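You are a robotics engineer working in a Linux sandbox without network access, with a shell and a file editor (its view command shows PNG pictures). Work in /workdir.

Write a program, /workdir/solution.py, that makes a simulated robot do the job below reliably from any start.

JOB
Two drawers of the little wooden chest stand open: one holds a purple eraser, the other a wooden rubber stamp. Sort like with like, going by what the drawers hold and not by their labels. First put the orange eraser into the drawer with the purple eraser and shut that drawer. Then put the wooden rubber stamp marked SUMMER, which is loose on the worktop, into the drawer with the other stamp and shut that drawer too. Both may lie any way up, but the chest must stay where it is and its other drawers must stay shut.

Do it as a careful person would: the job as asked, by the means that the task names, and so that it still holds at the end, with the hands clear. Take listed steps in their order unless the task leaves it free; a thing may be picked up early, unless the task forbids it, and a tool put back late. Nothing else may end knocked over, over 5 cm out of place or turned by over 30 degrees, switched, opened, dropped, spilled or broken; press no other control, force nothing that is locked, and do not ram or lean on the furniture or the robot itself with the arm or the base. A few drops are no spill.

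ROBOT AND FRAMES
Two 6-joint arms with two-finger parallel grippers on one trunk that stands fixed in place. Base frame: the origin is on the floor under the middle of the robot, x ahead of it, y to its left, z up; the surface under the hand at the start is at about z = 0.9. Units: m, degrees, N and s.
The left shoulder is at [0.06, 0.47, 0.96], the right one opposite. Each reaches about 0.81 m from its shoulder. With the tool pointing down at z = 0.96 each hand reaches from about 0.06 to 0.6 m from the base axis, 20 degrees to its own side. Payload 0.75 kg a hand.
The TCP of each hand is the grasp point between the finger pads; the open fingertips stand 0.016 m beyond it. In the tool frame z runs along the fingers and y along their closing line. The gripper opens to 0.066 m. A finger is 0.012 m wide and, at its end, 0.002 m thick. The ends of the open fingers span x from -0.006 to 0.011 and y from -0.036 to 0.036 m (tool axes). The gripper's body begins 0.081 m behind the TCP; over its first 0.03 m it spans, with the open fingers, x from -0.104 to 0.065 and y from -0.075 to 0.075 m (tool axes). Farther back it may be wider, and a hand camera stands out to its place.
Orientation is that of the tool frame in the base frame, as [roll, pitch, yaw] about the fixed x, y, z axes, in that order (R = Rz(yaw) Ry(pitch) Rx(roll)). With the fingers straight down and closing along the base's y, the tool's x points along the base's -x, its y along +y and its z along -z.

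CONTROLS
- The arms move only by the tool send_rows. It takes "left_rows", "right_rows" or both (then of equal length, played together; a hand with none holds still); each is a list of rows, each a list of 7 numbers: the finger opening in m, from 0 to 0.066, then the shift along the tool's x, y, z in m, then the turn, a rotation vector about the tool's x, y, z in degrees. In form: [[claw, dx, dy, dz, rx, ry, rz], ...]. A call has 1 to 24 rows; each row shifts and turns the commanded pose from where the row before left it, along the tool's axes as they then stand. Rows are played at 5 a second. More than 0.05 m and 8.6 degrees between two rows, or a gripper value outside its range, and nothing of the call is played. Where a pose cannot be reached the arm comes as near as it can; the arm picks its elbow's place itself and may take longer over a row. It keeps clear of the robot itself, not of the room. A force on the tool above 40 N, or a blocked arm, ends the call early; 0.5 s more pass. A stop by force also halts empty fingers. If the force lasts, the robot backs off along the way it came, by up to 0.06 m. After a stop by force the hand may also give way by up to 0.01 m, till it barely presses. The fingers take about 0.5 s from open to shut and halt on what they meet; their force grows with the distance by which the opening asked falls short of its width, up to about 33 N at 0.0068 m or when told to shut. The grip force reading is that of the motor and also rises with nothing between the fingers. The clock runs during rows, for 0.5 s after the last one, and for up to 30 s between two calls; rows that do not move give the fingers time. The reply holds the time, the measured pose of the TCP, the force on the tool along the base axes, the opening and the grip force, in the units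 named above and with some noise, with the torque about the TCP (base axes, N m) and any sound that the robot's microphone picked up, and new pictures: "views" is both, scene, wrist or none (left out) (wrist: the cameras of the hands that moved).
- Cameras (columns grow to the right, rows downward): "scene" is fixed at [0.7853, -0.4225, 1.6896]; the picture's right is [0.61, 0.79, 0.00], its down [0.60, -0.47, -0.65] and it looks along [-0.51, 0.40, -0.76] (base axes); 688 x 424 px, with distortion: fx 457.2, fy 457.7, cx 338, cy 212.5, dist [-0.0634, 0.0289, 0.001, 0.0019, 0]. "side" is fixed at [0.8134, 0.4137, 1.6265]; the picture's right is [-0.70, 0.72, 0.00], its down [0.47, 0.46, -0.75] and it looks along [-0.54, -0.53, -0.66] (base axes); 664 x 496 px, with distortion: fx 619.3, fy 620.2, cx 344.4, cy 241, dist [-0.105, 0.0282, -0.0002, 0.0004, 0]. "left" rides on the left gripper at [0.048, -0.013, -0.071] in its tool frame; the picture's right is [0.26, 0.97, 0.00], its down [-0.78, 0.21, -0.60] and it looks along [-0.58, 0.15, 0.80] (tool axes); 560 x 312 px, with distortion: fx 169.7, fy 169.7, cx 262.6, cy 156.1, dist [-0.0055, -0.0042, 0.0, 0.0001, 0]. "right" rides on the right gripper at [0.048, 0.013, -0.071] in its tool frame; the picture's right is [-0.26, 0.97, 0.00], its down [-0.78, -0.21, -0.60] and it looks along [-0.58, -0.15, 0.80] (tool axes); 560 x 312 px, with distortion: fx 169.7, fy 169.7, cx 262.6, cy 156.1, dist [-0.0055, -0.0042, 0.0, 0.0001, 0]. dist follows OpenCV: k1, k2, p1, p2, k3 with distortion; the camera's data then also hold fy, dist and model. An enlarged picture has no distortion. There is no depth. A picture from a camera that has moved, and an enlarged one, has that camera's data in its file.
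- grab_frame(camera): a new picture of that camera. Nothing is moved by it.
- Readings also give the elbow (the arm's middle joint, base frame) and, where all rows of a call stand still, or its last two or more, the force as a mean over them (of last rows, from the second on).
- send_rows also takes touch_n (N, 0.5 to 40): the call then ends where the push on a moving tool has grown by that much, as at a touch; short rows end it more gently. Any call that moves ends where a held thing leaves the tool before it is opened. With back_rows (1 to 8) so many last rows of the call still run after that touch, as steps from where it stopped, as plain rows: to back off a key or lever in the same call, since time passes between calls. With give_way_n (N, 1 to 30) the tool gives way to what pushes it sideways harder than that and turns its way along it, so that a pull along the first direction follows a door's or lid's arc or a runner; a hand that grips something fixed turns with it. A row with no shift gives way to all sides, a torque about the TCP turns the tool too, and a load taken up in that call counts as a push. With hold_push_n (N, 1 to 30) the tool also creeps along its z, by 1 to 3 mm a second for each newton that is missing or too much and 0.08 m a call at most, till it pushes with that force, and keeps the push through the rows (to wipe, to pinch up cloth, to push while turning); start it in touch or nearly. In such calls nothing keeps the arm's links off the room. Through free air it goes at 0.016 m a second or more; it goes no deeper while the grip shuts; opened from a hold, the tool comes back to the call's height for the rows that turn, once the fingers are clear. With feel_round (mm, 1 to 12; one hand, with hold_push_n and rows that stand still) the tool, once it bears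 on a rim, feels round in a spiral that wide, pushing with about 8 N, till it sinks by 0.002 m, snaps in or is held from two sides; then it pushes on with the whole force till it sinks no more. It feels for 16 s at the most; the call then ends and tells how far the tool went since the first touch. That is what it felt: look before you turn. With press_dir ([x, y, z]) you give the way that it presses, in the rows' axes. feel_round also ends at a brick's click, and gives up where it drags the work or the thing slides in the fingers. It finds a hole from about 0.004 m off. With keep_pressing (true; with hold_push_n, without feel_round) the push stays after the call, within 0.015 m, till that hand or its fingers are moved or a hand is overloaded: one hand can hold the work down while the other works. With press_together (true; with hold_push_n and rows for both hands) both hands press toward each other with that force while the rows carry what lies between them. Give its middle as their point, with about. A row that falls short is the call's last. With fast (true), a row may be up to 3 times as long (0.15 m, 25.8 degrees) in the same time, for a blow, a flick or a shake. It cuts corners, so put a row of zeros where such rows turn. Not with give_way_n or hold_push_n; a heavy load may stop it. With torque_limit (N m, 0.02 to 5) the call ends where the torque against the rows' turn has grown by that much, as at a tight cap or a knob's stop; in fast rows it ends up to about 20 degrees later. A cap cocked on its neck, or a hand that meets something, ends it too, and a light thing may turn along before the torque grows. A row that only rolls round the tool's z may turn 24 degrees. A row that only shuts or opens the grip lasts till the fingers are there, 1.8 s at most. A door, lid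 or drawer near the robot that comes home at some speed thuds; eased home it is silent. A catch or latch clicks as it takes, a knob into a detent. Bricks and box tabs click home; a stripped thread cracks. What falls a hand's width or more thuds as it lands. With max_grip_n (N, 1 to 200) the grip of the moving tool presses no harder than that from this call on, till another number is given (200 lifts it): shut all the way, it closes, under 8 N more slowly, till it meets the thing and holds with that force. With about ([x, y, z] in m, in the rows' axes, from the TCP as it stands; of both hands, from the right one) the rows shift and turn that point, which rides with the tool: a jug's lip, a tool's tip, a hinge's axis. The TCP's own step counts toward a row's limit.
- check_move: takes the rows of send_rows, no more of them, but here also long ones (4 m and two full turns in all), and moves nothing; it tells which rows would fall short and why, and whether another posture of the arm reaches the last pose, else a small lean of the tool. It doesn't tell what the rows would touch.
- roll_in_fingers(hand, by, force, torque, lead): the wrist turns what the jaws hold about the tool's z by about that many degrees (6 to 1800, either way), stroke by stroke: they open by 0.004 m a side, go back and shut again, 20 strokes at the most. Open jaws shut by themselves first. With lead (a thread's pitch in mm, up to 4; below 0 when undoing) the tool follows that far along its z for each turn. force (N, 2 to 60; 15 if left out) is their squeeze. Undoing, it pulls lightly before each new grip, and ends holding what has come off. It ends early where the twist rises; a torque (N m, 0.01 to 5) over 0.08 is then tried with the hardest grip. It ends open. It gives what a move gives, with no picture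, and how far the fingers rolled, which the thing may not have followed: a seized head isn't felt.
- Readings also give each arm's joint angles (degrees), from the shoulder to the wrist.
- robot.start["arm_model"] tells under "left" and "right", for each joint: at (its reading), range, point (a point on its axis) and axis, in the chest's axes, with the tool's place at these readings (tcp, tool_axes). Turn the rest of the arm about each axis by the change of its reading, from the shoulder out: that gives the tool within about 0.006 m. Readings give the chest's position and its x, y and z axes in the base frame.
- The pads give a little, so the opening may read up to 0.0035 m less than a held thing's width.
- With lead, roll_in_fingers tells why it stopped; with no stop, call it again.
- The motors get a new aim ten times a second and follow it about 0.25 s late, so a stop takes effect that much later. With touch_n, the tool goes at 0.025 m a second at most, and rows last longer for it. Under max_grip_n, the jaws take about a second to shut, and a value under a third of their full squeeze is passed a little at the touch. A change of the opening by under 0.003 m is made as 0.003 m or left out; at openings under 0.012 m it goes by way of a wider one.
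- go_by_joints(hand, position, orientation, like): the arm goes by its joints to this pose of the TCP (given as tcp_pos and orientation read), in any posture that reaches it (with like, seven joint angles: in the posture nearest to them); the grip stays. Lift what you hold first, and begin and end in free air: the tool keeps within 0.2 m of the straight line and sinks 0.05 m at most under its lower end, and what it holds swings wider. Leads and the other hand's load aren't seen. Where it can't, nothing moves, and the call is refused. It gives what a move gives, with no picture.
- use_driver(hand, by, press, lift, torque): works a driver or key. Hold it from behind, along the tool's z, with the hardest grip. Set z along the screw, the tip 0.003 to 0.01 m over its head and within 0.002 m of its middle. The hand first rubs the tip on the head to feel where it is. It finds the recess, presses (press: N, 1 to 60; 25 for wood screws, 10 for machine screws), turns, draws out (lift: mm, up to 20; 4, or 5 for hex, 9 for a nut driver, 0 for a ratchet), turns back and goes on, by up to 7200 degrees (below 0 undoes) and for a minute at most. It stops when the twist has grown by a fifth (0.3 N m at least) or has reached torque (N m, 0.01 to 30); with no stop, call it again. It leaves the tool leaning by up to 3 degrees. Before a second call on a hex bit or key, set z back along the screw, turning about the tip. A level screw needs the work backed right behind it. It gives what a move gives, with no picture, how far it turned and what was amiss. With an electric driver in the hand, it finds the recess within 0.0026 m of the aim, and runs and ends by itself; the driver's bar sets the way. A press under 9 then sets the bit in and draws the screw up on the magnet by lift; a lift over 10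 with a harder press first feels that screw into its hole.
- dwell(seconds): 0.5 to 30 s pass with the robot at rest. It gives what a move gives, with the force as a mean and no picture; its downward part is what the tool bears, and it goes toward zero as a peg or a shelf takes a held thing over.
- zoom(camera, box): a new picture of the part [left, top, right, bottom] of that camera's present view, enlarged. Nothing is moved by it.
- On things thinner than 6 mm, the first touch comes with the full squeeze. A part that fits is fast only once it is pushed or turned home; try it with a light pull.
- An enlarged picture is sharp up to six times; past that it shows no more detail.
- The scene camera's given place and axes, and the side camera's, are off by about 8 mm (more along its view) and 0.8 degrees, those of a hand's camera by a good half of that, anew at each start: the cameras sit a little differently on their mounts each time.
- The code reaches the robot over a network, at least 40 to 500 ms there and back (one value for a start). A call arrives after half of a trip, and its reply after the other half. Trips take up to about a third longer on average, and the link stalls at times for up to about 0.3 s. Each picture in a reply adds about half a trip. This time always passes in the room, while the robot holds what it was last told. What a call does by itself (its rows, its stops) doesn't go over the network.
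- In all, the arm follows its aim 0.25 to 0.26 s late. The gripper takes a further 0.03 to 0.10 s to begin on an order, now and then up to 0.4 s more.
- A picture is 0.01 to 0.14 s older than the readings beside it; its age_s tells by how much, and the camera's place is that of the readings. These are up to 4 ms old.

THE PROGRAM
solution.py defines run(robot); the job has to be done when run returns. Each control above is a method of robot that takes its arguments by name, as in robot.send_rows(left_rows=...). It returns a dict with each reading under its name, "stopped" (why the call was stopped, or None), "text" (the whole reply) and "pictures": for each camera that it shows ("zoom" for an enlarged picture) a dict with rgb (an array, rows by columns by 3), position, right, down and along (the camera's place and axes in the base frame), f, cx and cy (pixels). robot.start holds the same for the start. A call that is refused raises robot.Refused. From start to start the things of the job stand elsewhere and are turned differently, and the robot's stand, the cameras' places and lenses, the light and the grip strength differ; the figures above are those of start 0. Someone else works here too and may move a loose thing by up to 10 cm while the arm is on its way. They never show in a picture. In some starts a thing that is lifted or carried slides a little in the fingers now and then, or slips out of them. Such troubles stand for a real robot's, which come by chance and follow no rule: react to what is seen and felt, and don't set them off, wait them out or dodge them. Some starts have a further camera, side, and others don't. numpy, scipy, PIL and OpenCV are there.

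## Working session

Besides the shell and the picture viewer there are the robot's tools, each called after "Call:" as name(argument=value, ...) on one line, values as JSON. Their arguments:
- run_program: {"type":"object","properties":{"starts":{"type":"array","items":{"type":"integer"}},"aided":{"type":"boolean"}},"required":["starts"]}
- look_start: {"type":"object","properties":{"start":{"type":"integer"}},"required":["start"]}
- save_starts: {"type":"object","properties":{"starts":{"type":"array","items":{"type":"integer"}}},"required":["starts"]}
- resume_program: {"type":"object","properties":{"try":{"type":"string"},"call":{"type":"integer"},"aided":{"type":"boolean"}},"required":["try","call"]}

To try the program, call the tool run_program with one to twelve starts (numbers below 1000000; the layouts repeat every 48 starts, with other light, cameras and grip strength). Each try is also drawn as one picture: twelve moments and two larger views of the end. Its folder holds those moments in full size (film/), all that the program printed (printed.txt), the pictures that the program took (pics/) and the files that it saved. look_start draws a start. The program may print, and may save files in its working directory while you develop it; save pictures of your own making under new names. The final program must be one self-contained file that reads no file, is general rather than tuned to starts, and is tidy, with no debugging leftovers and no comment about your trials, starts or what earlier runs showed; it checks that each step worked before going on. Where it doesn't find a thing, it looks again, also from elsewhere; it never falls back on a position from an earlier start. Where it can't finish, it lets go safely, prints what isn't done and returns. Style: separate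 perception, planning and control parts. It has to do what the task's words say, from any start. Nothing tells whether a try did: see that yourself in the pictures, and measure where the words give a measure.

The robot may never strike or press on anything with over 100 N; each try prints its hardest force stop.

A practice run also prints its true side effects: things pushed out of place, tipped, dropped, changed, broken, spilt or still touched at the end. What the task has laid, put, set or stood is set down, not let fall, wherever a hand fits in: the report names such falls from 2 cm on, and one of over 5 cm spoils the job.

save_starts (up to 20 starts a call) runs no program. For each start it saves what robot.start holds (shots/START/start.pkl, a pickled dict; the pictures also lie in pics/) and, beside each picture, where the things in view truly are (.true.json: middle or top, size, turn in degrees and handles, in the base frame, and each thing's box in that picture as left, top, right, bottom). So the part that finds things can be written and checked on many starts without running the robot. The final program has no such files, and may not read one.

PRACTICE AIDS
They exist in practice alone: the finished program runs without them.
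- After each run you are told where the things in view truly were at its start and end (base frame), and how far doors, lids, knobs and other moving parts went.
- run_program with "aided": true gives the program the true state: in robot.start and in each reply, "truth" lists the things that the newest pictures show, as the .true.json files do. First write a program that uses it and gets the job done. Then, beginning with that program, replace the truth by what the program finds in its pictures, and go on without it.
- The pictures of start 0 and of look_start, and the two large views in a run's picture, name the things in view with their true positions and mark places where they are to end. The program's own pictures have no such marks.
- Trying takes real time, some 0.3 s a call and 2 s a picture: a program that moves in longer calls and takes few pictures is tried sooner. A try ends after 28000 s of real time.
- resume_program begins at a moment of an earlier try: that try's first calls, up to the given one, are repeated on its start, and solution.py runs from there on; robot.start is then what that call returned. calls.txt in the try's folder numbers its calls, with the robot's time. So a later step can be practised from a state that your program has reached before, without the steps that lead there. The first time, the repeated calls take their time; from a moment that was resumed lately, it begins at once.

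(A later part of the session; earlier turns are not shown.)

```bash
cd /workdir; cat parts/70_job.py
```

```text
# =============================================================================
# The job
# =============================================================================

class Hold:
    """A thing in a hand. held is its pose in the tool frame, and taken what that was at first."""

    def __init__(self, arm, thing, frame, roll):
        self.arm, self.thing, self.grasp = arm, thing, Grasp(thing, roll)
        self.held = self.taken = inverse(arm.tool) @ frame

    @property
    def grip(self):
        """The tool's pose in the thing's frame, turned as for the grasp."""
        return inverse(self.held @ self.grasp.roll)

    @property
    def frame(self):
        return self.arm.tool @ self.held

    def is_gripped(self):
        return -5 * MM < self.arm.width - 2 * self.grasp.half[1] < 4 * MM


class Job:
    WORKTOP = (0.15, 0.72)
    TRIES = 18

    def __init__(self, robot):
        self.refused = robot.Refused
        self.arms = {hand: Arm(robot, hand) for hand in HANDS}
        self.cameras = {hand: HandCamera(robot, arm) for hand, arm in self.arms.items()}
        self.fixed = [FixedCamera(robot, name) for name in robot.start["pictures"] if name not in HANDS]
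        self.chest = self.chest_at_first = None
        self.residents = {}                            # what lay in the drawers: its column, its pose in the chest's frame
        self.places = {}                               # the pose of each loose thing that is known to lie somewhere
        self.handled = set()                           # the things that a hand has had
        self.misses = 0                                # sightings that were of no use; other cameras then look first
        self.attempt = 0                               # how often the present step has been tried before
        self.clutter = None                            # see find_clutter
        self.hold = None
        self.active = None                             # the arm that isn't parked
        self.way_back = []                             # poses that lead it out of a tight place, the last one first

    # ---- moving ----

    def things(self, without=None):
        """The things whose places are known, with their poses."""
        residents = [(thing, self.chest.frame @ local) for thing, (_, local) in self.residents.items()]
        return residents + [(thing, frame) for thing, frame in self.places.items() if thing is not without]

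    def room(self, without=None):
        return Room(self.chest, self.things(without), self.clutter)

    def travel(self, arm, tool, without=None):
        """Takes an arm through free air, after parking the other one."""
        if self.active not in (None, arm):
            self.park()
        load = np.zeros((0, 3))
        if self.hold:
            load = carry(self.hold.held, box_frame_points(self.hold.thing.box(), 8 * MM))
        route = plan_route(arm.kinematics, self.room(without), arm.joints, arm.kinematics.inverse(tool),
                           max(arm.opening, arm.width), load)
        if route is None:
            raise Setback("no free way was found")
        self.active = arm
        arm.follow(route, 0.02 if self.hold else 0.035)

    def park(self):
        if self.active:
            self.travel(self.active, pose(self.active.nominal.shoulder + [0.2, 0, 0.2]) @ turn("y", -10) @ DOWN)
            self.active = None

    def enter(self, arm, tool, step=0.01):
        """Goes straight into a tight place, and remembers the way back."""
        self.way_back.append(arm.tool)
        arm.line(tool, step)

    def withdraw(self):
        while self.way_back:
            self.active.line(self.way_back.pop())

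    def point_at(self, target, distance, lean, azimuth, arms=None):
        """Brings a hand's camera to look at a place; gives the camera."""
        plans = {arm: plan_look(arm.kinematics, self.room(), target, distance, lean, azimuth)
                 for arm in arms or self.arms.values()}
        arm = max(plans, key=lambda arm: plans[arm][0] + 2 * (arm is self.active))
        if plans[arm][0] < -20:
            raise Setback("no hand can look there")
        arm.opening = Gripper.OPEN
        self.travel(arm, plans[arm][1])
        return self.cameras[arm.hand]

    def persist(self, step, *arguments):
        """Tries a step till it works, getting clear after each setback."""
        for attempt in range(self.TRIES):
            self.attempt = attempt
            try:
                if attempt:
                    self.recover()
                return step(*arguments)
            except (Setback, self.refused) as setback:
                print(f"Trying again: {setback}.")
                reason = setback
        raise Failure(reason)

    def recover(self):
        if self.hold and not self.hold.is_gripped():
            self.hold = None
        if self.active:
            self.withdraw()
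            self.active.reset_aim()

    # ---- looking ----

    def prepare(self, arm):
        """Finds the hand's camera on its mount, with the fingers held up against the room's far side."""
        self.active = arm
        arm.reset_aim()
        for azimuth in (-20, 0, -35, 20):
            arm.opening = Gripper.OPEN
            self.travel(arm, shift(0.45, 0.33 * arm.side, 1.2) @ turn("z", azimuth * arm.side) @ turn("y", -65) @ DOWN)
            if self.cameras[arm.hand].find_mount():
                break
        self.park()

    def viewpoints(self, skip=0):
        """Cameras to search with, one after the other: the fixed ones, then the hands' from several places.

        The first few are put off to the end.
        """
        places = [((0.42, y, TABLE_Z), 0.27, 28, 0) for y in (0.1, -0.2, 0.4, -0.55, 0.7)]
        if self.chest:
            before = carry(self.chest.frame, [(-0.06, 0, 0)])[0]
            places = [(before, 0.2, 55, azimuth) for azimuth in (0, 50, -50)] + places
        sources = self.fixed + places
        for source in sources[skip:] + sources[:skip]:
            try:
                if source in self.fixed:
                    self.park()
                yield source if source in self.fixed else self.point_at(*source)
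            except Setback:
                self.recover()

    def survey(self):
        for camera in self.viewpoints():
            self.chest = find_chest(camera)
            if self.chest:
                break
        else:
            raise Failure("the chest wasn't found")
        self.chest_at_first = self.chest.frame
        self.persist(self.inspect)

    def glance(self, things):
        """Notes what the fixed cameras show of these things, and of anything else that lies before the chest."""
        self.park()
        for camera in self.fixed[::-1]:
            for thing in things:
                frame = None if thing in self.places else self.search_worktop(camera, thing, 0.45)
                if frame is not None:
                    self.places[thing] = frame
        camera = self.fixed[0]
        register(camera, camera.look(self.chest.corners(0.04)), self.chest)
        self.clutter = find_clutter(camera.look(), self.chest)

    def inspect(self):
        """Sees how far the drawers stand out and what they hold."""
        middle = carry(self.chest.frame, [(-0.03, Chest.COLUMNS[np.argsort(self.chest.out)[1:]].mean(), 0.08)])[0]
        camera = self.point_at(middle, 0.15, (47, 40, 55)[self.attempt % 3], (0, 25, -25, 0)[self.attempt % 4])
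        view = camera.look(self.chest.corners(0.02))
        if not register(camera, view, self.chest):
            raise Setback("the chest doesn't show well")
        outs = [drawer_out(view, self.chest, column) for column in range(3)]
        self.chest.out = [old if new is None else new for old, new in zip(self.chest.out, outs)]
        view = camera.look(np.concatenate([self.chest.corners(0.01, k) for k in np.argsort(self.chest.out)[1:]]))
        register(camera, view, self.chest)
        residents = find_residents(view, self.chest)
        if not residents:
            raise Setback("what the drawers hold doesn't show well")
        self.residents = {thing: (column, inverse(self.chest.frame) @ frame) for thing, (column, frame) in residents.items()}

    def search_worktop(self, camera, thing, reach):
        """Looks for a thing on the worktop, this far to either side of the chest; gives its pose or None."""
        register(camera, camera.look(self.chest.corners(0.04)), self.chest)
        area = (self.WORKTOP, self.chest.frame[1, 3] + np.array([-reach, reach]))
        return find_thing(camera, camera.look(), thing, self.chest, area, TABLE_Z)

    def drawer_views(self, column):
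        """Views into an open drawer from above and from either side, one after the other."""
        for lean, azimuth in ((12, 0), (35, 60), (35, -60)):
            camera = self.point_at(self.chest.corners(0, column).mean(0), 0.12, lean, azimuth)
            view = camera.look(self.chest.corners(0.025, column))
            if register(camera, view, self.chest):
                yield view

    def sightings(self, thing):
        """What look after look shows of a thing: from where the hand is, about the chest, in the drawers, all over."""
        if self.active:
            yield self.search_worktop(self.cameras[self.active.hand], thing, 0.45)
        for reach in (0.45, 0.9):
            for count, camera in enumerate(self.viewpoints(self.misses // 2 % 5), 1):
                yield self.search_worktop(camera, thing, reach)
                if count == len(self.fixed) and thing in self.handled:
                    for column, _ in self.residents.values():
                        yield find_tumbled(list(self.drawer_views(column)), thing, self.chest, column, self.things())

    def locate(self, thing):
        for frame in self.sightings(thing):
            if frame is not None:
                return frame
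        raise Failure(f"the {thing.name} wasn't found")

    def sight(self, arm, thing, goal, loose):
        """Looks again at a thing from close by, and at the chest if that is near the thing or the hand's goal."""
        camera, frame = self.cameras[arm.hand], self.places.pop(thing)
        points = np.r_[carry(frame, thing.corners), carry(goal, Room.BODY_POINTS)]
        if Room(self.chest).distance(np.eye(4)[None], points)[0] < 49:
            register(camera, camera.look(self.chest.corners(0.02)), self.chest)
        frame = find_again(camera, thing, self.chest, frame, loose)
        if frame is None:
            self.misses += 1
            raise Setback(f"the {thing.name} isn't where it was")
        self.places[thing] = frame

    def check_grip(self):
        if not self.hold.is_gripped():
            raise Setback(f"the {self.hold.thing.name} isn't in the hand")

    def look_past_hold(self, points):
        """Corrects the holding arm by the chest's edges about these points; tells whether they were found."""
        camera = self.cameras[self.hold.arm.hand]
        view = camera.look(points)
        return register(camera, view, self.chest, view.behind(self.hold.frame, [self.hold.thing.box(2 * MM)]))

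    def watch_hold(self):
        """Looks at the held thing; gives how far it is seen to have slid in the fingers."""
        self.check_grip()
        hold, camera = self.hold, self.cameras[self.hold.arm.hand]
        view = camera.look(carry(hold.frame, box_corners(hold.thing.box(0.015))))
        held = find_held(camera, view, hold.thing, [hold.held, hold.taken], view.behind(self.chest.frame, self.chest.solids()))
        if held is None:
            return 0
        slid = np.linalg.norm(carry(held, hold.thing.corners) - carry(hold.held, hold.thing.corners), axis=1).max()
        hold.held = held
        return slid

    # ---- picking and putting ----

    def berth(self, resident, half):
        column, local = self.residents[resident]
        return Berth(self.chest, column, carry(local, resident.corners), half)

    def best_arm(self, plan):
        """The plan of the arm that scores best, followed by that arm."""
        return max(((*plan(arm.kinematics), arm) for arm in self.arms.values()), key=lambda result: result[0])

    def choose_grasp(self, thing):
        """The way to take a thing that suits how it lies."""
        frame, room = self.places[thing], self.room(thing)
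        grasps = [Grasp(thing, roll, (18 if on_worktop(frame) else 8) * MM) for roll in thing.uprights(frame)]
        return max(grasps, key=lambda grasp: self.best_arm(lambda kin: plan_taking(kin, room, grasp, frame @ grasp.roll))[0])

    def plan_pick(self, thing, resident, grasp, may_stage):
        """The arm, the grasp and its row for the next move of a thing, and where to set it down first, if at all.

        If need be, it is first taken by its ends. Gives None if no hand can take it where it lies.
        """
        frame, room, berth = self.places[thing], self.room(thing), self.berth(resident, grasp.half)
        score, row, arm = self.best_arm(lambda kin: plan_stowing(kin, room, grasp, berth, frame @ grasp.roll))
        direct = (arm, grasp, row, None) if score >= -3 else None
        if direct and (score >= 2.5 or not may_stage):
            return direct
        ideal, last_row, last_arm = self.best_arm(lambda kin: plan_stowing(kin, room, grasp, berth, None))
        if ideal < -3 and not direct:
            raise Failure(f"no hand can take the {thing.name} to its drawer")

        def again(spots):
            return grasp.either_way(last_arm.kinematics, room, spots @ grasp.roll, grasp.tools(last_row[None]))[0]

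        plan, least = direct, min(score - ideal, -3) if direct else -9
        if ideal > score + 0.8 or not direct:
            by_its_ends = Grasp(thing, grasp.roll @ turn("z", 90))
            for first, handicap in [(grasp, 0)] + [(by_its_ends, 4)] * (on_worktop(frame) and not direct):
                if least < -handicap:
                    value, spot, row, arm = self.best_arm(lambda kin: plan_staging(kin, room, self.chest, first, frame, again))
                    if value - handicap > least:
                        plan, least = (arm, first, row, spot), value - handicap
        return plan

    def approach(self, arm, thing, tool):
        """Goes straight to a thing, looking at it on the way. tool gives the goal by what is known of it."""
        self.travel(arm, backed(tool(), STAND_OFF))
        self.sight(arm, thing, tool(), 8)
        self.enter(arm, backed(tool(), 0.028), 0.015)
        arm.settle(backed(tool(), 0.028), 2 * MM)
        self.sight(arm, thing, tool(), 3)
        if arm.miss(backed(tool(), 0.028)) > 8 * MM:
            raise Setback(f"the {thing.name} has moved")
        self.enter(arm, tool(), 0.006)
        arm.settle(tool(), 1.5 * MM)

    def pick(self, thing, arm, grasp, row):
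        roll, room, grip = grasp.roll, self.room(thing), grasp.tools(row[None])
        planned, flip = grasp.either_way(arm.kinematics, room, (self.places[thing] @ roll)[None], grip)

        def tool():
            frame = self.places[thing] @ roll @ flip
            if grasp.on_level(arm.kinematics, room, frame, frame @ grip)[0] < planned[0] - 3:
                raise Setback(f"the {thing.name} lies otherwise than it seemed to")
            return (frame @ grip)[0]

        arm.opening = grasp.opening
        self.approach(arm, thing, tool)
        arm.grip(0)
        self.handled.add(thing)
        hold = Hold(arm, thing, self.places.pop(thing), roll @ flip[0])
        if not hold.is_gripped():
            arm.grip(grasp.opening)
            raise Setback(f"the fingers missed the {thing.name}")
        self.hold = hold
        clearances, ways = grasp.ways_out(room, (hold.frame @ hold.grasp.roll)[None], arm.tool[None])
        drawn_out = shift(z=3 * MM) @ pose(0.06 * ways[np.argmax(np.minimum(clearances[:, 0], [9, 8, 7])), 0]) @ arm.tool
        self.way_back = [drawn_out, blend(shift(z=3 * MM) @ arm.tool, drawn_out, 0.1)]
        self.withdraw()

    def drag(self, thing, grasp):
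        """Draws a thing that the fingers can't get round out from the chest, by pressing on its top."""
        frame, room = self.places[thing] @ grasp.roll, self.room(thing)
        score, grip, way, arm = self.best_arm(lambda kinematics: plan_drag(kinematics, room, self.chest, grasp, frame))
        if score < -14 or not on_worktop(frame):
            del self.places[thing]
            self.misses += 1
            raise Setback(f"no hand can get at the {thing.name}")

        def tool():
            pressing = self.places[thing] @ grasp.roll @ grip
            if room.hand(pressing[None], 0)[0] < min(room.hand((frame @ grip)[None], 0)[0] - 2, 4):
                raise Setback(f"the {thing.name} lies otherwise than it seemed to")
            return shift(z=2 * MM) @ pressing

        arm.opening = 0
        self.approach(arm, thing, tool)
        start, force = shift(z=-2 * MM) @ tool(), -7 * UP
        self.places[thing] = way @ self.places[thing]
        arm.push(shift(z=2 * MM) @ start, start, force, 2 * MM)
        arm.push(start, way @ start, force, 5 * MM)
        self.way_back = [backed(shift(z=0.01) @ arm.tool, 0.04), shift(z=0.01) @ arm.tool]
        self.withdraw()
        self.sight(arm, thing, arm.tool, 8)

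    def let_go(self, opening):
        hold, self.hold = self.hold, None
        hold.arm.grip(opening)
        self.places[hold.thing] = hold.frame
        self.withdraw()

    def set_down(self, spot=None):
        """Sets the held thing down on the free worktop."""
        hold, arm, grasp = self.hold, self.hold.arm, self.hold.grasp
        if spot is None:
            spot = plan_spot(arm.kinematics, self.room(), self.chest, grasp, lambda x: hold.grip, [], lambda x, f: 0)[1]
        self.travel(arm, backed(spot @ hold.grip, 0.05))
        self.watch_hold()
        self.look_past_hold(None)
        tool = shift(z=2.5 * MM) @ spot @ hold.grip
        self.enter(arm, tool, 0.006)
        arm.settle(tool, 2 * MM)
        self.let_go(grasp.opening)
        self.places[hold.thing] = spot @ inverse(grasp.roll)

    def lower(self, berth, row):
        """Lowers the held thing to its place in a drawer, looking at every stage; tells whether it got there.

        If the thing slides in the fingers, the hand goes back up.
        """
        hold, arm = self.hold, self.hold.arm
        drawer, rise = self.chest.corners(0.025, berth.column), berth.rise(berth.poses(row[None]))[0]
        over_rim = rise - 13 * MM
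        for height, step, within in ((rise, 0.01, 3 * MM), (over_rim, 0.005, 1.1 * MM), (over_rim / 2, 0.005, 1.3 * MM),
                                     (0, 0.005, 1.3 * MM)):
            arm.line(berth.tool(row, height, hold.grip), step)
            self.way_back[1:] = [shift(z=rise - height) @ arm.tool]
            if height > 0 and self.watch_hold() > 2.5 * MM:
                arm.line(self.way_back.pop())
                return False
            if not self.look_past_hold(drawer) and height >= over_rim:
                raise Setback("the drawer doesn't show well")
            arm.settle(berth.tool(row, height, hold.grip), within)
            if arm.miss(berth.tool(row, height, hold.grip)) > 4 * MM:
                raise Setback("the hand didn't come to its place at the drawer")
        self.check_grip()
        return True

    def put_in(self, resident):
        """Takes the held thing over the resident's drawer from the front, lowers it and lets go."""
        hold, arm, row = self.hold, self.hold.arm, None
        berth = self.berth(resident, hold.grasp.half)
        self.watch_hold()
        for _ in range(6):
            score, row = plan_release(arm.kinematics, self.room(), berth, hold.grip, row)
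            if score < -2:
                break
            if not self.way_back:
                self.travel(arm, shift(-0.08) @ berth.tool(row, berth.rise(berth.poses(row[None]))[0] + 0.01, hold.grip))
                self.way_back = [arm.tool]
                slid = self.watch_hold()
                self.look_past_hold(self.chest.corners(0.025, berth.column))
                if slid > 2.5 * MM:
                    self.way_back, row = [], None
                    continue
            if self.lower(berth, row):
                del self.way_back[0]
                return self.let_go(berth.release)
        self.withdraw()
        self.set_down()
        raise Setback(f"the {hold.thing.name} sat badly in the hand")

    def look_after_release(self, thing, column):
        """Looks how a thing has come to lie that was let go in a drawer."""
        frame = self.places.pop(thing)
        flat = shift(*frame[:2, 3], TABLE_Z + Chest.FLOOR) @ turn("z", heading(frame))
        guesses = [shift(z=-7 * MM) @ frame] + [flat @ thing.resting(rest) for rest in thing.rests]
        for view in self.drawer_views(column):
            frame = find_in_drawer(view, thing, self.chest, guesses, ((8, 8, 8), (4, 4, 3)), self.things())
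            if frame is not None:
                self.places[thing] = frame
                return

    def fetch(self, thing, resident, may_stage):
        """Takes a thing into a hand, or else moves it to where it is easier to take."""
        grasp = self.choose_grasp(thing)
        plan = self.plan_pick(thing, resident, grasp, may_stage)
        if plan is None:
            return self.drag(thing, grasp)
        arm, grasp, row, spot = plan
        self.pick(thing, arm, grasp, row)
        if spot is not None:
            self.set_down(spot)

    def stow(self, thing, resident):
        """Goes on till the thing is seen to lie in the resident's drawer."""
        column = self.residents[resident][0]
        for round_ in range(5):
            if self.hold:
                self.put_in(resident)
                self.look_after_release(thing, column)
            if thing not in self.places:
                self.places[thing] = self.locate(thing)
            if self.chest.holds(column, carry(self.places[thing], box_corners(thing.box(-0.6 * MM)))):
                return
            self.fetch(thing, resident, may_stage=round_ == 0)
        raise Setback(f"the {thing.name} isn't in its drawer")

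    # ---- shutting ----

    def measure_drawer(self, column):
        """Looks how far a drawer stands out."""
        front = carry(self.chest.frame, [(-self.chest.out[column], Chest.COLUMNS[column], Chest.KNOB_Z)])[0]
        for lean, azimuth in ((42, 0), (52, 30), (52, -30)):
            camera = self.point_at(front, 0.09, lean, azimuth)
            if follow_chest(camera, camera.look(self.chest.corners(0.02)), self.chest, column):
                view = camera.look(self.chest.corners(0.01, column))
                follow_chest(camera, view, self.chest, column)
                out = drawer_out(view, self.chest, column)
                if out is not None:
                    self.chest.out[column] = out
                    return out
        raise Setback("the drawer's front doesn't show well")

    def take_knob(self, column):
        """Grips a drawer's knob; gives the arm."""
        plans = {arm: plan_push(arm.kinematics, self.chest, column, Chest.KNOB_OPENING) for arm in self.arms.values()}
        arm = max(plans, key=lambda arm: plans[arm][0] + 0.5 * (arm is self.active))
        if plans[arm][0] < -3:
            raise Failure("no hand can take the drawer's knob")
        camera, grip = self.cameras[arm.hand], shift(-self.chest.out[column]) @ plans[arm][1]
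        arm.opening = Chest.KNOB_OPENING
        self.travel(arm, backed(self.chest.frame @ grip, 0.04))
        if not register(camera, camera.look(self.chest.corners(0.02)), self.chest):
            raise Setback("the chest doesn't show well")
        self.enter(arm, self.chest.frame @ grip)
        arm.settle(self.chest.frame @ grip, 1.5 * MM)
        arm.grip(0)
        if abs(arm.width - 2 * Chest.KNOB_RADIUS) > 4 * MM:
            arm.grip(Chest.KNOB_OPENING)
            raise Setback("the fingers missed the knob")
        return arm

    def push_home(self, arm, column, moment):
        """Pushes a drawer home by its gripped knob, in strokes, till it resists or the chest begins to give.

        The chest is light, so the hand bears down on it, with a moment about its front edge too small to tip it.
        """
        start, out = self.chest.frame, self.chest.out[column]
        home = shift(out) @ inverse(start) @ arm.tool
        watchers = (camera for camera in self.fixed if register(camera, camera.look(self.chest.corners(0.03)), self.chest))
        watcher = next(watchers, self.cameras[arm.hand])
        lead, slid, resistance = 0, [0], [np.inf]

        def tool(out):
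            return self.chest.frame @ shift(-out) @ home

        def force(ahead, down):
            return self.chest.frame[:3, :3] @ [ahead, 0, -down]

        for _ in range(12):
            goal = max(out - 0.02, 6 * MM) if out > 9 * MM else min(out, 0) - 1.5 * MM
            down = min(moment / (max(out, 0) + 0.013), 12)
            arm.push(tool(out - lead), tool(goal - lead), force(3.5, down), 4 * MM if goal > 0 else 0.6 * MM)
            follow_chest(watcher, watcher.look(self.chest.corners(0.03)), self.chest, column)
            out = home[0, 3] - (inverse(self.chest.frame) @ arm.tool)[0, 3]
            self.chest.out[column] = max(out, 0)
            slid.append((inverse(start) @ self.chest.frame)[0, 3])
            resistance.append(-arm.force @ start[:3, 0])
            if slid[-1] > 8 * MM:
                arm.push(tool(out), tool(out + slid[-1]), force(-2, 0), 2 * MM)
                raise Setback("the chest slid with the drawer")
            if goal < 0 and (resistance[-1] > resistance[-2] + 3 or slid[-1] > slid[-2] + 0.8 * MM or out < -2.5 * MM):
                break
            lead = np.clip(lead + out - goal, -4 * MM, 4 * MM)
        arm.push(tool(out - lead - 0.5 * MM), tool(out - lead - 0.6 * MM), force(2.7, 0), 1 * MM)

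    def shut(self, column):
        """Goes on till the drawer is seen to be shut."""
        if self.measure_drawer(column) > Chest.SHUT:
            if gap(self.chest.frame, self.chest_at_first)[0] > 0.03:
                raise Failure("the drawer can't be shut without moving the chest")
            arm = self.take_knob(column)
            try:
                self.push_home(arm, column, min(0.5 + 0.1 * self.attempt, 0.8))
            finally:
                arm.grip(Chest.KNOB_OPENING)
                self.way_back = [backed(arm.tool, 0.04)]
            self.withdraw()
            if self.measure_drawer(column) > Chest.SHUT:
                raise Setback("the drawer isn't shut")

    # ---- the whole ----

    def run(self):
        steps = [(ORANGE_ERASER, PURPLE_ERASER), (LOOSE_STAMP, OTHER_STAMP)]
        left = [text for thing, resident in steps
                for text in (f"put the {thing.name} with the {resident.name}", f"shut the {resident.name}'s drawer")]
        try:
            for arm in self.arms.values():
                self.prepare(arm)
            self.survey()
            for k, (thing, resident) in enumerate(steps):
                self.persist(self.glance, [loose for loose, _ in steps[k:]])
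                self.persist(self.stow, thing, resident)
                print("Done:", left.pop(0))
                self.places.clear()
                self.persist(self.shut, self.residents.pop(resident)[0])
                print("Done:", left.pop(0))
        except (Failure, Setback, self.refused) as failure:
            print(f"Giving up, as {failure}. Not done: {'; '.join(left)}.")
        try:
            self.persist(self.finish)
        except Failure as failure:
            print(f"The hands aren't parked, as {failure}.")

    def finish(self):
        self.recover()
        if self.hold:
            self.set_down()
        self.park()


def run(robot):
    Job(robot).run()
```

```bash
cd /workdir; cat dev/ed.py; for spec in 20_models.py:180,187 25_kinematics.py:36,44 40_search.py:48,86 40_search.py:115,119 40_search.py:182,225 40_search.py:272,277 50_planning.py:90,94 50_planning.py:194,200 50_planning.py:261,265 50_planning.py:290,294 50_planning.py:313,319 50_planning.py:341,347 60_control.py:30,35; do f=${spec%%:*}; r=${spec##*:}; echo "--- $f $r"; sed -n ${r}p parts/$f; done
```

```text
def sub(f,a,b):
    f='/workdir/parts/'+f;s=open(f).read();assert s.count(a)==1,(f,a,s.count(a));open(f,'w').write(s.replace(a,b))
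def between(f,a,b,new):
    f='/workdir/parts/'+f;s=open(f).read();assert s.count(a)==1,(f,a,s.count(a));i=s.index(a);j=s.index(b,i+1) if b else len(s);open(f,'w').write(s[:i]+new+s[j:])
--- 20_models.py 180,187
    edges += [edge for edge in rounded_edges(rubber, 2 * MM) if max(edge[0][0], edge[1][0]) < 0]
    lip = np.array([(8.3, -11.1, -6), (8.3, 11.1, -6), (8.3, 11.1, 6), (8.3, -11.1, 6)]) * MM
    marks = []
    for a, b in zip(lip, np.roll(lip, -1, 0)):
        marks += [(quality, 0.8 * a + 0.2 * b, 0.2 * a + 0.8 * b, (-3 * MM, 0, 0)) for quality in ("glow", "ink")]
        marks += [("glow", p - (4 * MM, 0, 0), p - (34 * MM, 0, 0), 2.5 * MM * unit(q - p)) for p, q in ((a, b), (b, a))]
    if colour == "purple":
        middle = sleeve.mean(0)
--- 25_kinematics.py 36,44
        wrist = tool @ inverse(self.end)
        x, y, z = np.moveaxis(wrist[..., :3, 3] - self.shoulder - self.error[6:], -1, 0)
        cosine = (x * x + y * y + z * z - self.upper ** 2 - self.fore ** 2) / (2 * self.upper * self.fore)
        bend = np.arccos(np.clip(cosine, -1, 1))
        azimuth = np.arctan2(y, x)
        rise = np.arctan2(z, np.hypot(x, y)) + np.arctan2(self.fore * np.sin(bend), self.upper + self.fore * np.cos(bend))
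        m = turn("y", (rise - bend) / DEG) @ turn("z", -azimuth / DEG) @ wrist
        joints = [azimuth, rise, bend - np.maximum(cosine - 1, 0), np.arctan2(m[..., 1, 0], -m[..., 2, 0]),
                  np.arccos(np.clip(m[..., 0, 0], -1, 1)), np.arctan2(m[..., 0, 1], m[..., 0, 2])]
--- 40_search.py 48,86
    if not len(frames):
        return []
    scores, outs = [], Chest.TRAVEL * (1 - np.eye(3))
    for out in outs:
        parts = [Chest.BODY] + [Chest(np.eye(4), out).drawer_box(k) for k in np.flatnonzero(out)]
        inside = [box_grid(shrunk(box, 6 * MM), counts) for box, counts in zip(parts, [(3, 6, 2), (3, 3, 1), (3, 3, 1)])]
        inside[1][:, 2] = inside[2][:, 2] = Chest.RIM
        corners = np.concatenate([box_corners(box) for box in parts])
        scores.append(outline_scores(view, likeness, frames, np.concatenate(inside), corners, 0.012))
    best = np.max(scores, 0)
    return [Chest(frames[k], outs[np.argmax(scores, 0)[k]]) for k in best_apart(frames, best, 0.05, 3) if best[k] > 0.15]


def chest_mask(view, chest):
    mask = np.zeros_like(view.blocked)
    for box in chest.solids():
        cv2.fillConvexPoly(mask, view.outline(carry(inverse(view.frame) @ chest.frame, box_corners(shrunk(box, -2 * MM)))), 1)
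    return mask > 0


def thing_likeness(view, thing, chest):
    """Where the picture has a thing's colour, with the print filled in. The chest counts neither for nor against."""
    size = 1 + 2 * int(1.5 * MM * view.f / (view.frame[2, 3] - TABLE_Z) + 0.5)
    likeness = cv2.morphologyEx(view.likeness(thing.colour), cv2.MORPH_CLOSE, np.ones((size, size)))
    return np.where(chest_mask(view, chest), np.float32(0.2), likeness)


def thing_scores(view, likeness, thing, frames):
    return outline_scores(view, likeness, frames, box_grid(thing.coloured, (5, 3, 2)), box_corners(thing.coloured), 6 * MM)


def thing_candidates(view, thing, chest, area, z):
    """Poses of a thing lying at the height z that would explain its colour in the picture, the likeliest first."""
    likeness = thing_likeness(view, thing, chest)
    places = coloured_places(view, cv2.blur(likeness, (3, 3)), area, 5 * MM, z + thing.half[2], 0)
    frames = (places[:, None] @ turn("z", np.arange(0, 180, 12)) @ shift(-thing.coloured[:, 0].mean())).reshape(-1, 4, 4)
    if not len(frames):
        return []
    parts = np.array_split(frames, len(frames) // 20000 + 1)
--- 40_search.py 115,119

def register(camera, view, chest, hidden=None, loose=FIRM):
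    """Corrects the camera's belief, and a loose chest's place, by its edges in a view; tells whether they were found."""
    spread = camera.spread
    for doubt in (1, 9):
--- 40_search.py 182,225

def find_in_drawer(view, thing, chest, frames, loose, others=(), marks=0.6):
    """The pose of a thing that lies in a drawer, near one of these; or None."""
    fits = [fit_in_drawer(view, thing, chest, frame, loose) for frame in frames]
    fits = [fit for fit in fits if borne_out(fit, marks, 0.33) and has_room(thing, view.frame @ fit.frame, chest, others)]
    return view.frame @ max(fits, key=lambda fit: fit.merit).frame if fits else None


def find_tumbled(views, thing, chest, column, others):
    """The pose of a thing that has fallen into a drawer, as two or more of these views bear it out; or None."""
    def agreed(frame):
        fits = []
        for view in 2 * views:
            fits.append(fit_in_drawer(view, thing, chest, frame, ((2.5, 2.5, 2.5), (1.5, 1.5, 1.5)), 20))
            if borne_out(fits[-1], 0.45, 0.4):
                frame = view.frame @ fits[-1].frame
        fits = fits[len(views):]
        sure = sum(borne_out(fit, 0.6, 0.5) for fit in fits) >= 2 and has_room(thing, frame, chest, others)
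        return sure * sum(fit.merit for fit in fits), frame

    guesses, found = tumbled_poses(thing, chest, column), []
    for view in views:
        fits = [fit_in_drawer(view, thing, chest, guess, ((12, 12, 12), (13, 13, 4)), 100) for guess in guesses]
        frames = [view.frame @ fit.frame for fit in sorted(fits, key=lambda fit: -fit.merit) if borne_out(fit, 0.45, 0.4)]
        found += [agreed(frame) for frame in [frame for frame in frames if has_room(thing, frame, chest, others)][:6]]
    merit, frame = max(found, key=lambda pair: pair[0], default=(0, None))
    return frame if merit > 0 else None


def find_clutter(view, chest):
    """A function of points on the worktop: how likely it is that something lies there. The bare worktop is dark."""
    light = view.smooth.mean(2)
    before = carry(chest.frame, box_grid([(-0.25, -0.25, 0), (-0.1, 0.25, 0)], (10, 30, 1)))
    bare = np.median(light[view.index(view.project(before))])
    picture = ramp(light, 1.5 * bare + 20, 2 * bare + 40)
    return lambda points: sample(view, picture, view.project(points), 0.5)


def find_held(camera, view, thing, guesses, hidden):
    """A held thing's pose in the tool frame: near the first guess, unless the view clearly shows it elsewhere; or None."""
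    def fit(held, slide):
        ways = freedom(tips, (1, 4 * slide, 1.5), (2 * slide, 1, 1.5 * slide))
        return Fitter(view, thing.shape, inverse(camera.mount) @ held, ways, hidden, dark_ground=False).best(150 * slide)

--- 40_search.py 272,277
    """Poses of a thing that has fallen into the middle of a drawer: every way round, flat, leaning or on end."""
    middle = chest.frame @ shift(-chest.out[column] / 2, Chest.COLUMNS[column], Chest.FLOOR)
    ways = range(0, 180 if thing.symmetric else 360, 30)
    turns = [turn("z", way) @ turn("y", lean) for lean in range(-90, 91, 30) for way in ways if abs(lean) < 90 or way < 90]
    return [middle @ thing.resting(turned @ rest) for turned in turns for rest in thing.rests]

--- 50_planning.py 90,94
    def travel(self, tools, opening, load):
        """The least clearance on a way through free air. load: points that ride with the tool."""
        points = np.r_[Gripper.finger_points(opening), load]
        return min(self.hand(tools, opening).min(), self.distance(tools, points).min(), self.height(tools, points).min())

--- 50_planning.py 194,200
        """The thing's pose at release in the chest's frame, for rows of x, y, heading, pitch, roll and gap below."""
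        frames = shift(x[:, 0], x[:, 1]) @ turn("z", x[:, 2]) @ turn("y", x[:, 3]) @ turn("x", x[:, 4])
        points = carry(frames, self.core)
        over = (points[..., 0] > self.resident_front - 2 * Thing.ROUNDING) & (self.high[0] > self.resident_front)
        frames[:, 2, 3] = (np.where(over, self.resident_top, Chest.FLOOR) - points[..., 2]).max(1) + Thing.ROUNDING + x[:, 5]
        return frames

--- 50_planning.py 261,265

def plan_release(kinematics, room, berth, grip, earlier):
    """The best place in the drawer for a thing held like this, with a heading like that of an earlier row: score and row."""
    bounds = list(berth.bounds)
    if earlier is not None:
--- 50_planning.py 290,294

def plan_staging(kinematics, room, chest, grasp, frame, again):
    """How to take a thing from this pose and set it down in a better one (see plan_spot). again scores its new poses."""
    def more(x, spots):
        frames = np.broadcast_to(frame @ grasp.roll, spots.shape)
--- 50_planning.py 313,319
    def ways(x):
        return (chest.frame @ turn("z", x[:, 5]))[:, :3, 0] * -0.08

    def clear(x, pressing, way):
        hand = [room.hand(t, 0) for t in (pressing, backed(pressing, 0.03), pose(way / 2) @ pressing, pose(way) @ pressing)]
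        thing = [room.distance(pose(share * way) @ frame, points) + slack for share in (0.15, 0.3, 0.6, 1)]
        borne = [x[:, :2], x[:, :2] + 1.8 * half[2] * (unit(way) @ frame[:3, :2])]
--- 50_planning.py 341,347
    def tools(x):
        return pose(head) @ turn("x", x[:, 0]) @ turn("y", x[:, 1]) @ DOWN @ shift(z=4 * MM) @ pose(-Gripper.TIP)

    def clear(home):
        return np.min([Room(chest.with_out(column, out)).hand(chest.frame @ shift(-out) @ home, opening) for out in outs], 0)

    def score(x):
--- 60_control.py 30,35
        return self.kinematics.forward(self.joints)

    def lag(self, joints, sense):
        """Each joint's reading less its aim once it has moved this way: friction holds it back, weight pulls it down."""
        outward = self.nominal.forward(joints)[:2, 2] @ [np.cos(joints[0]), np.sin(joints[0])]
        weight = np.cos(joints[1]) + 0.91 * np.cos(joints[1] - joints[2]) + 0.22 * outward
```

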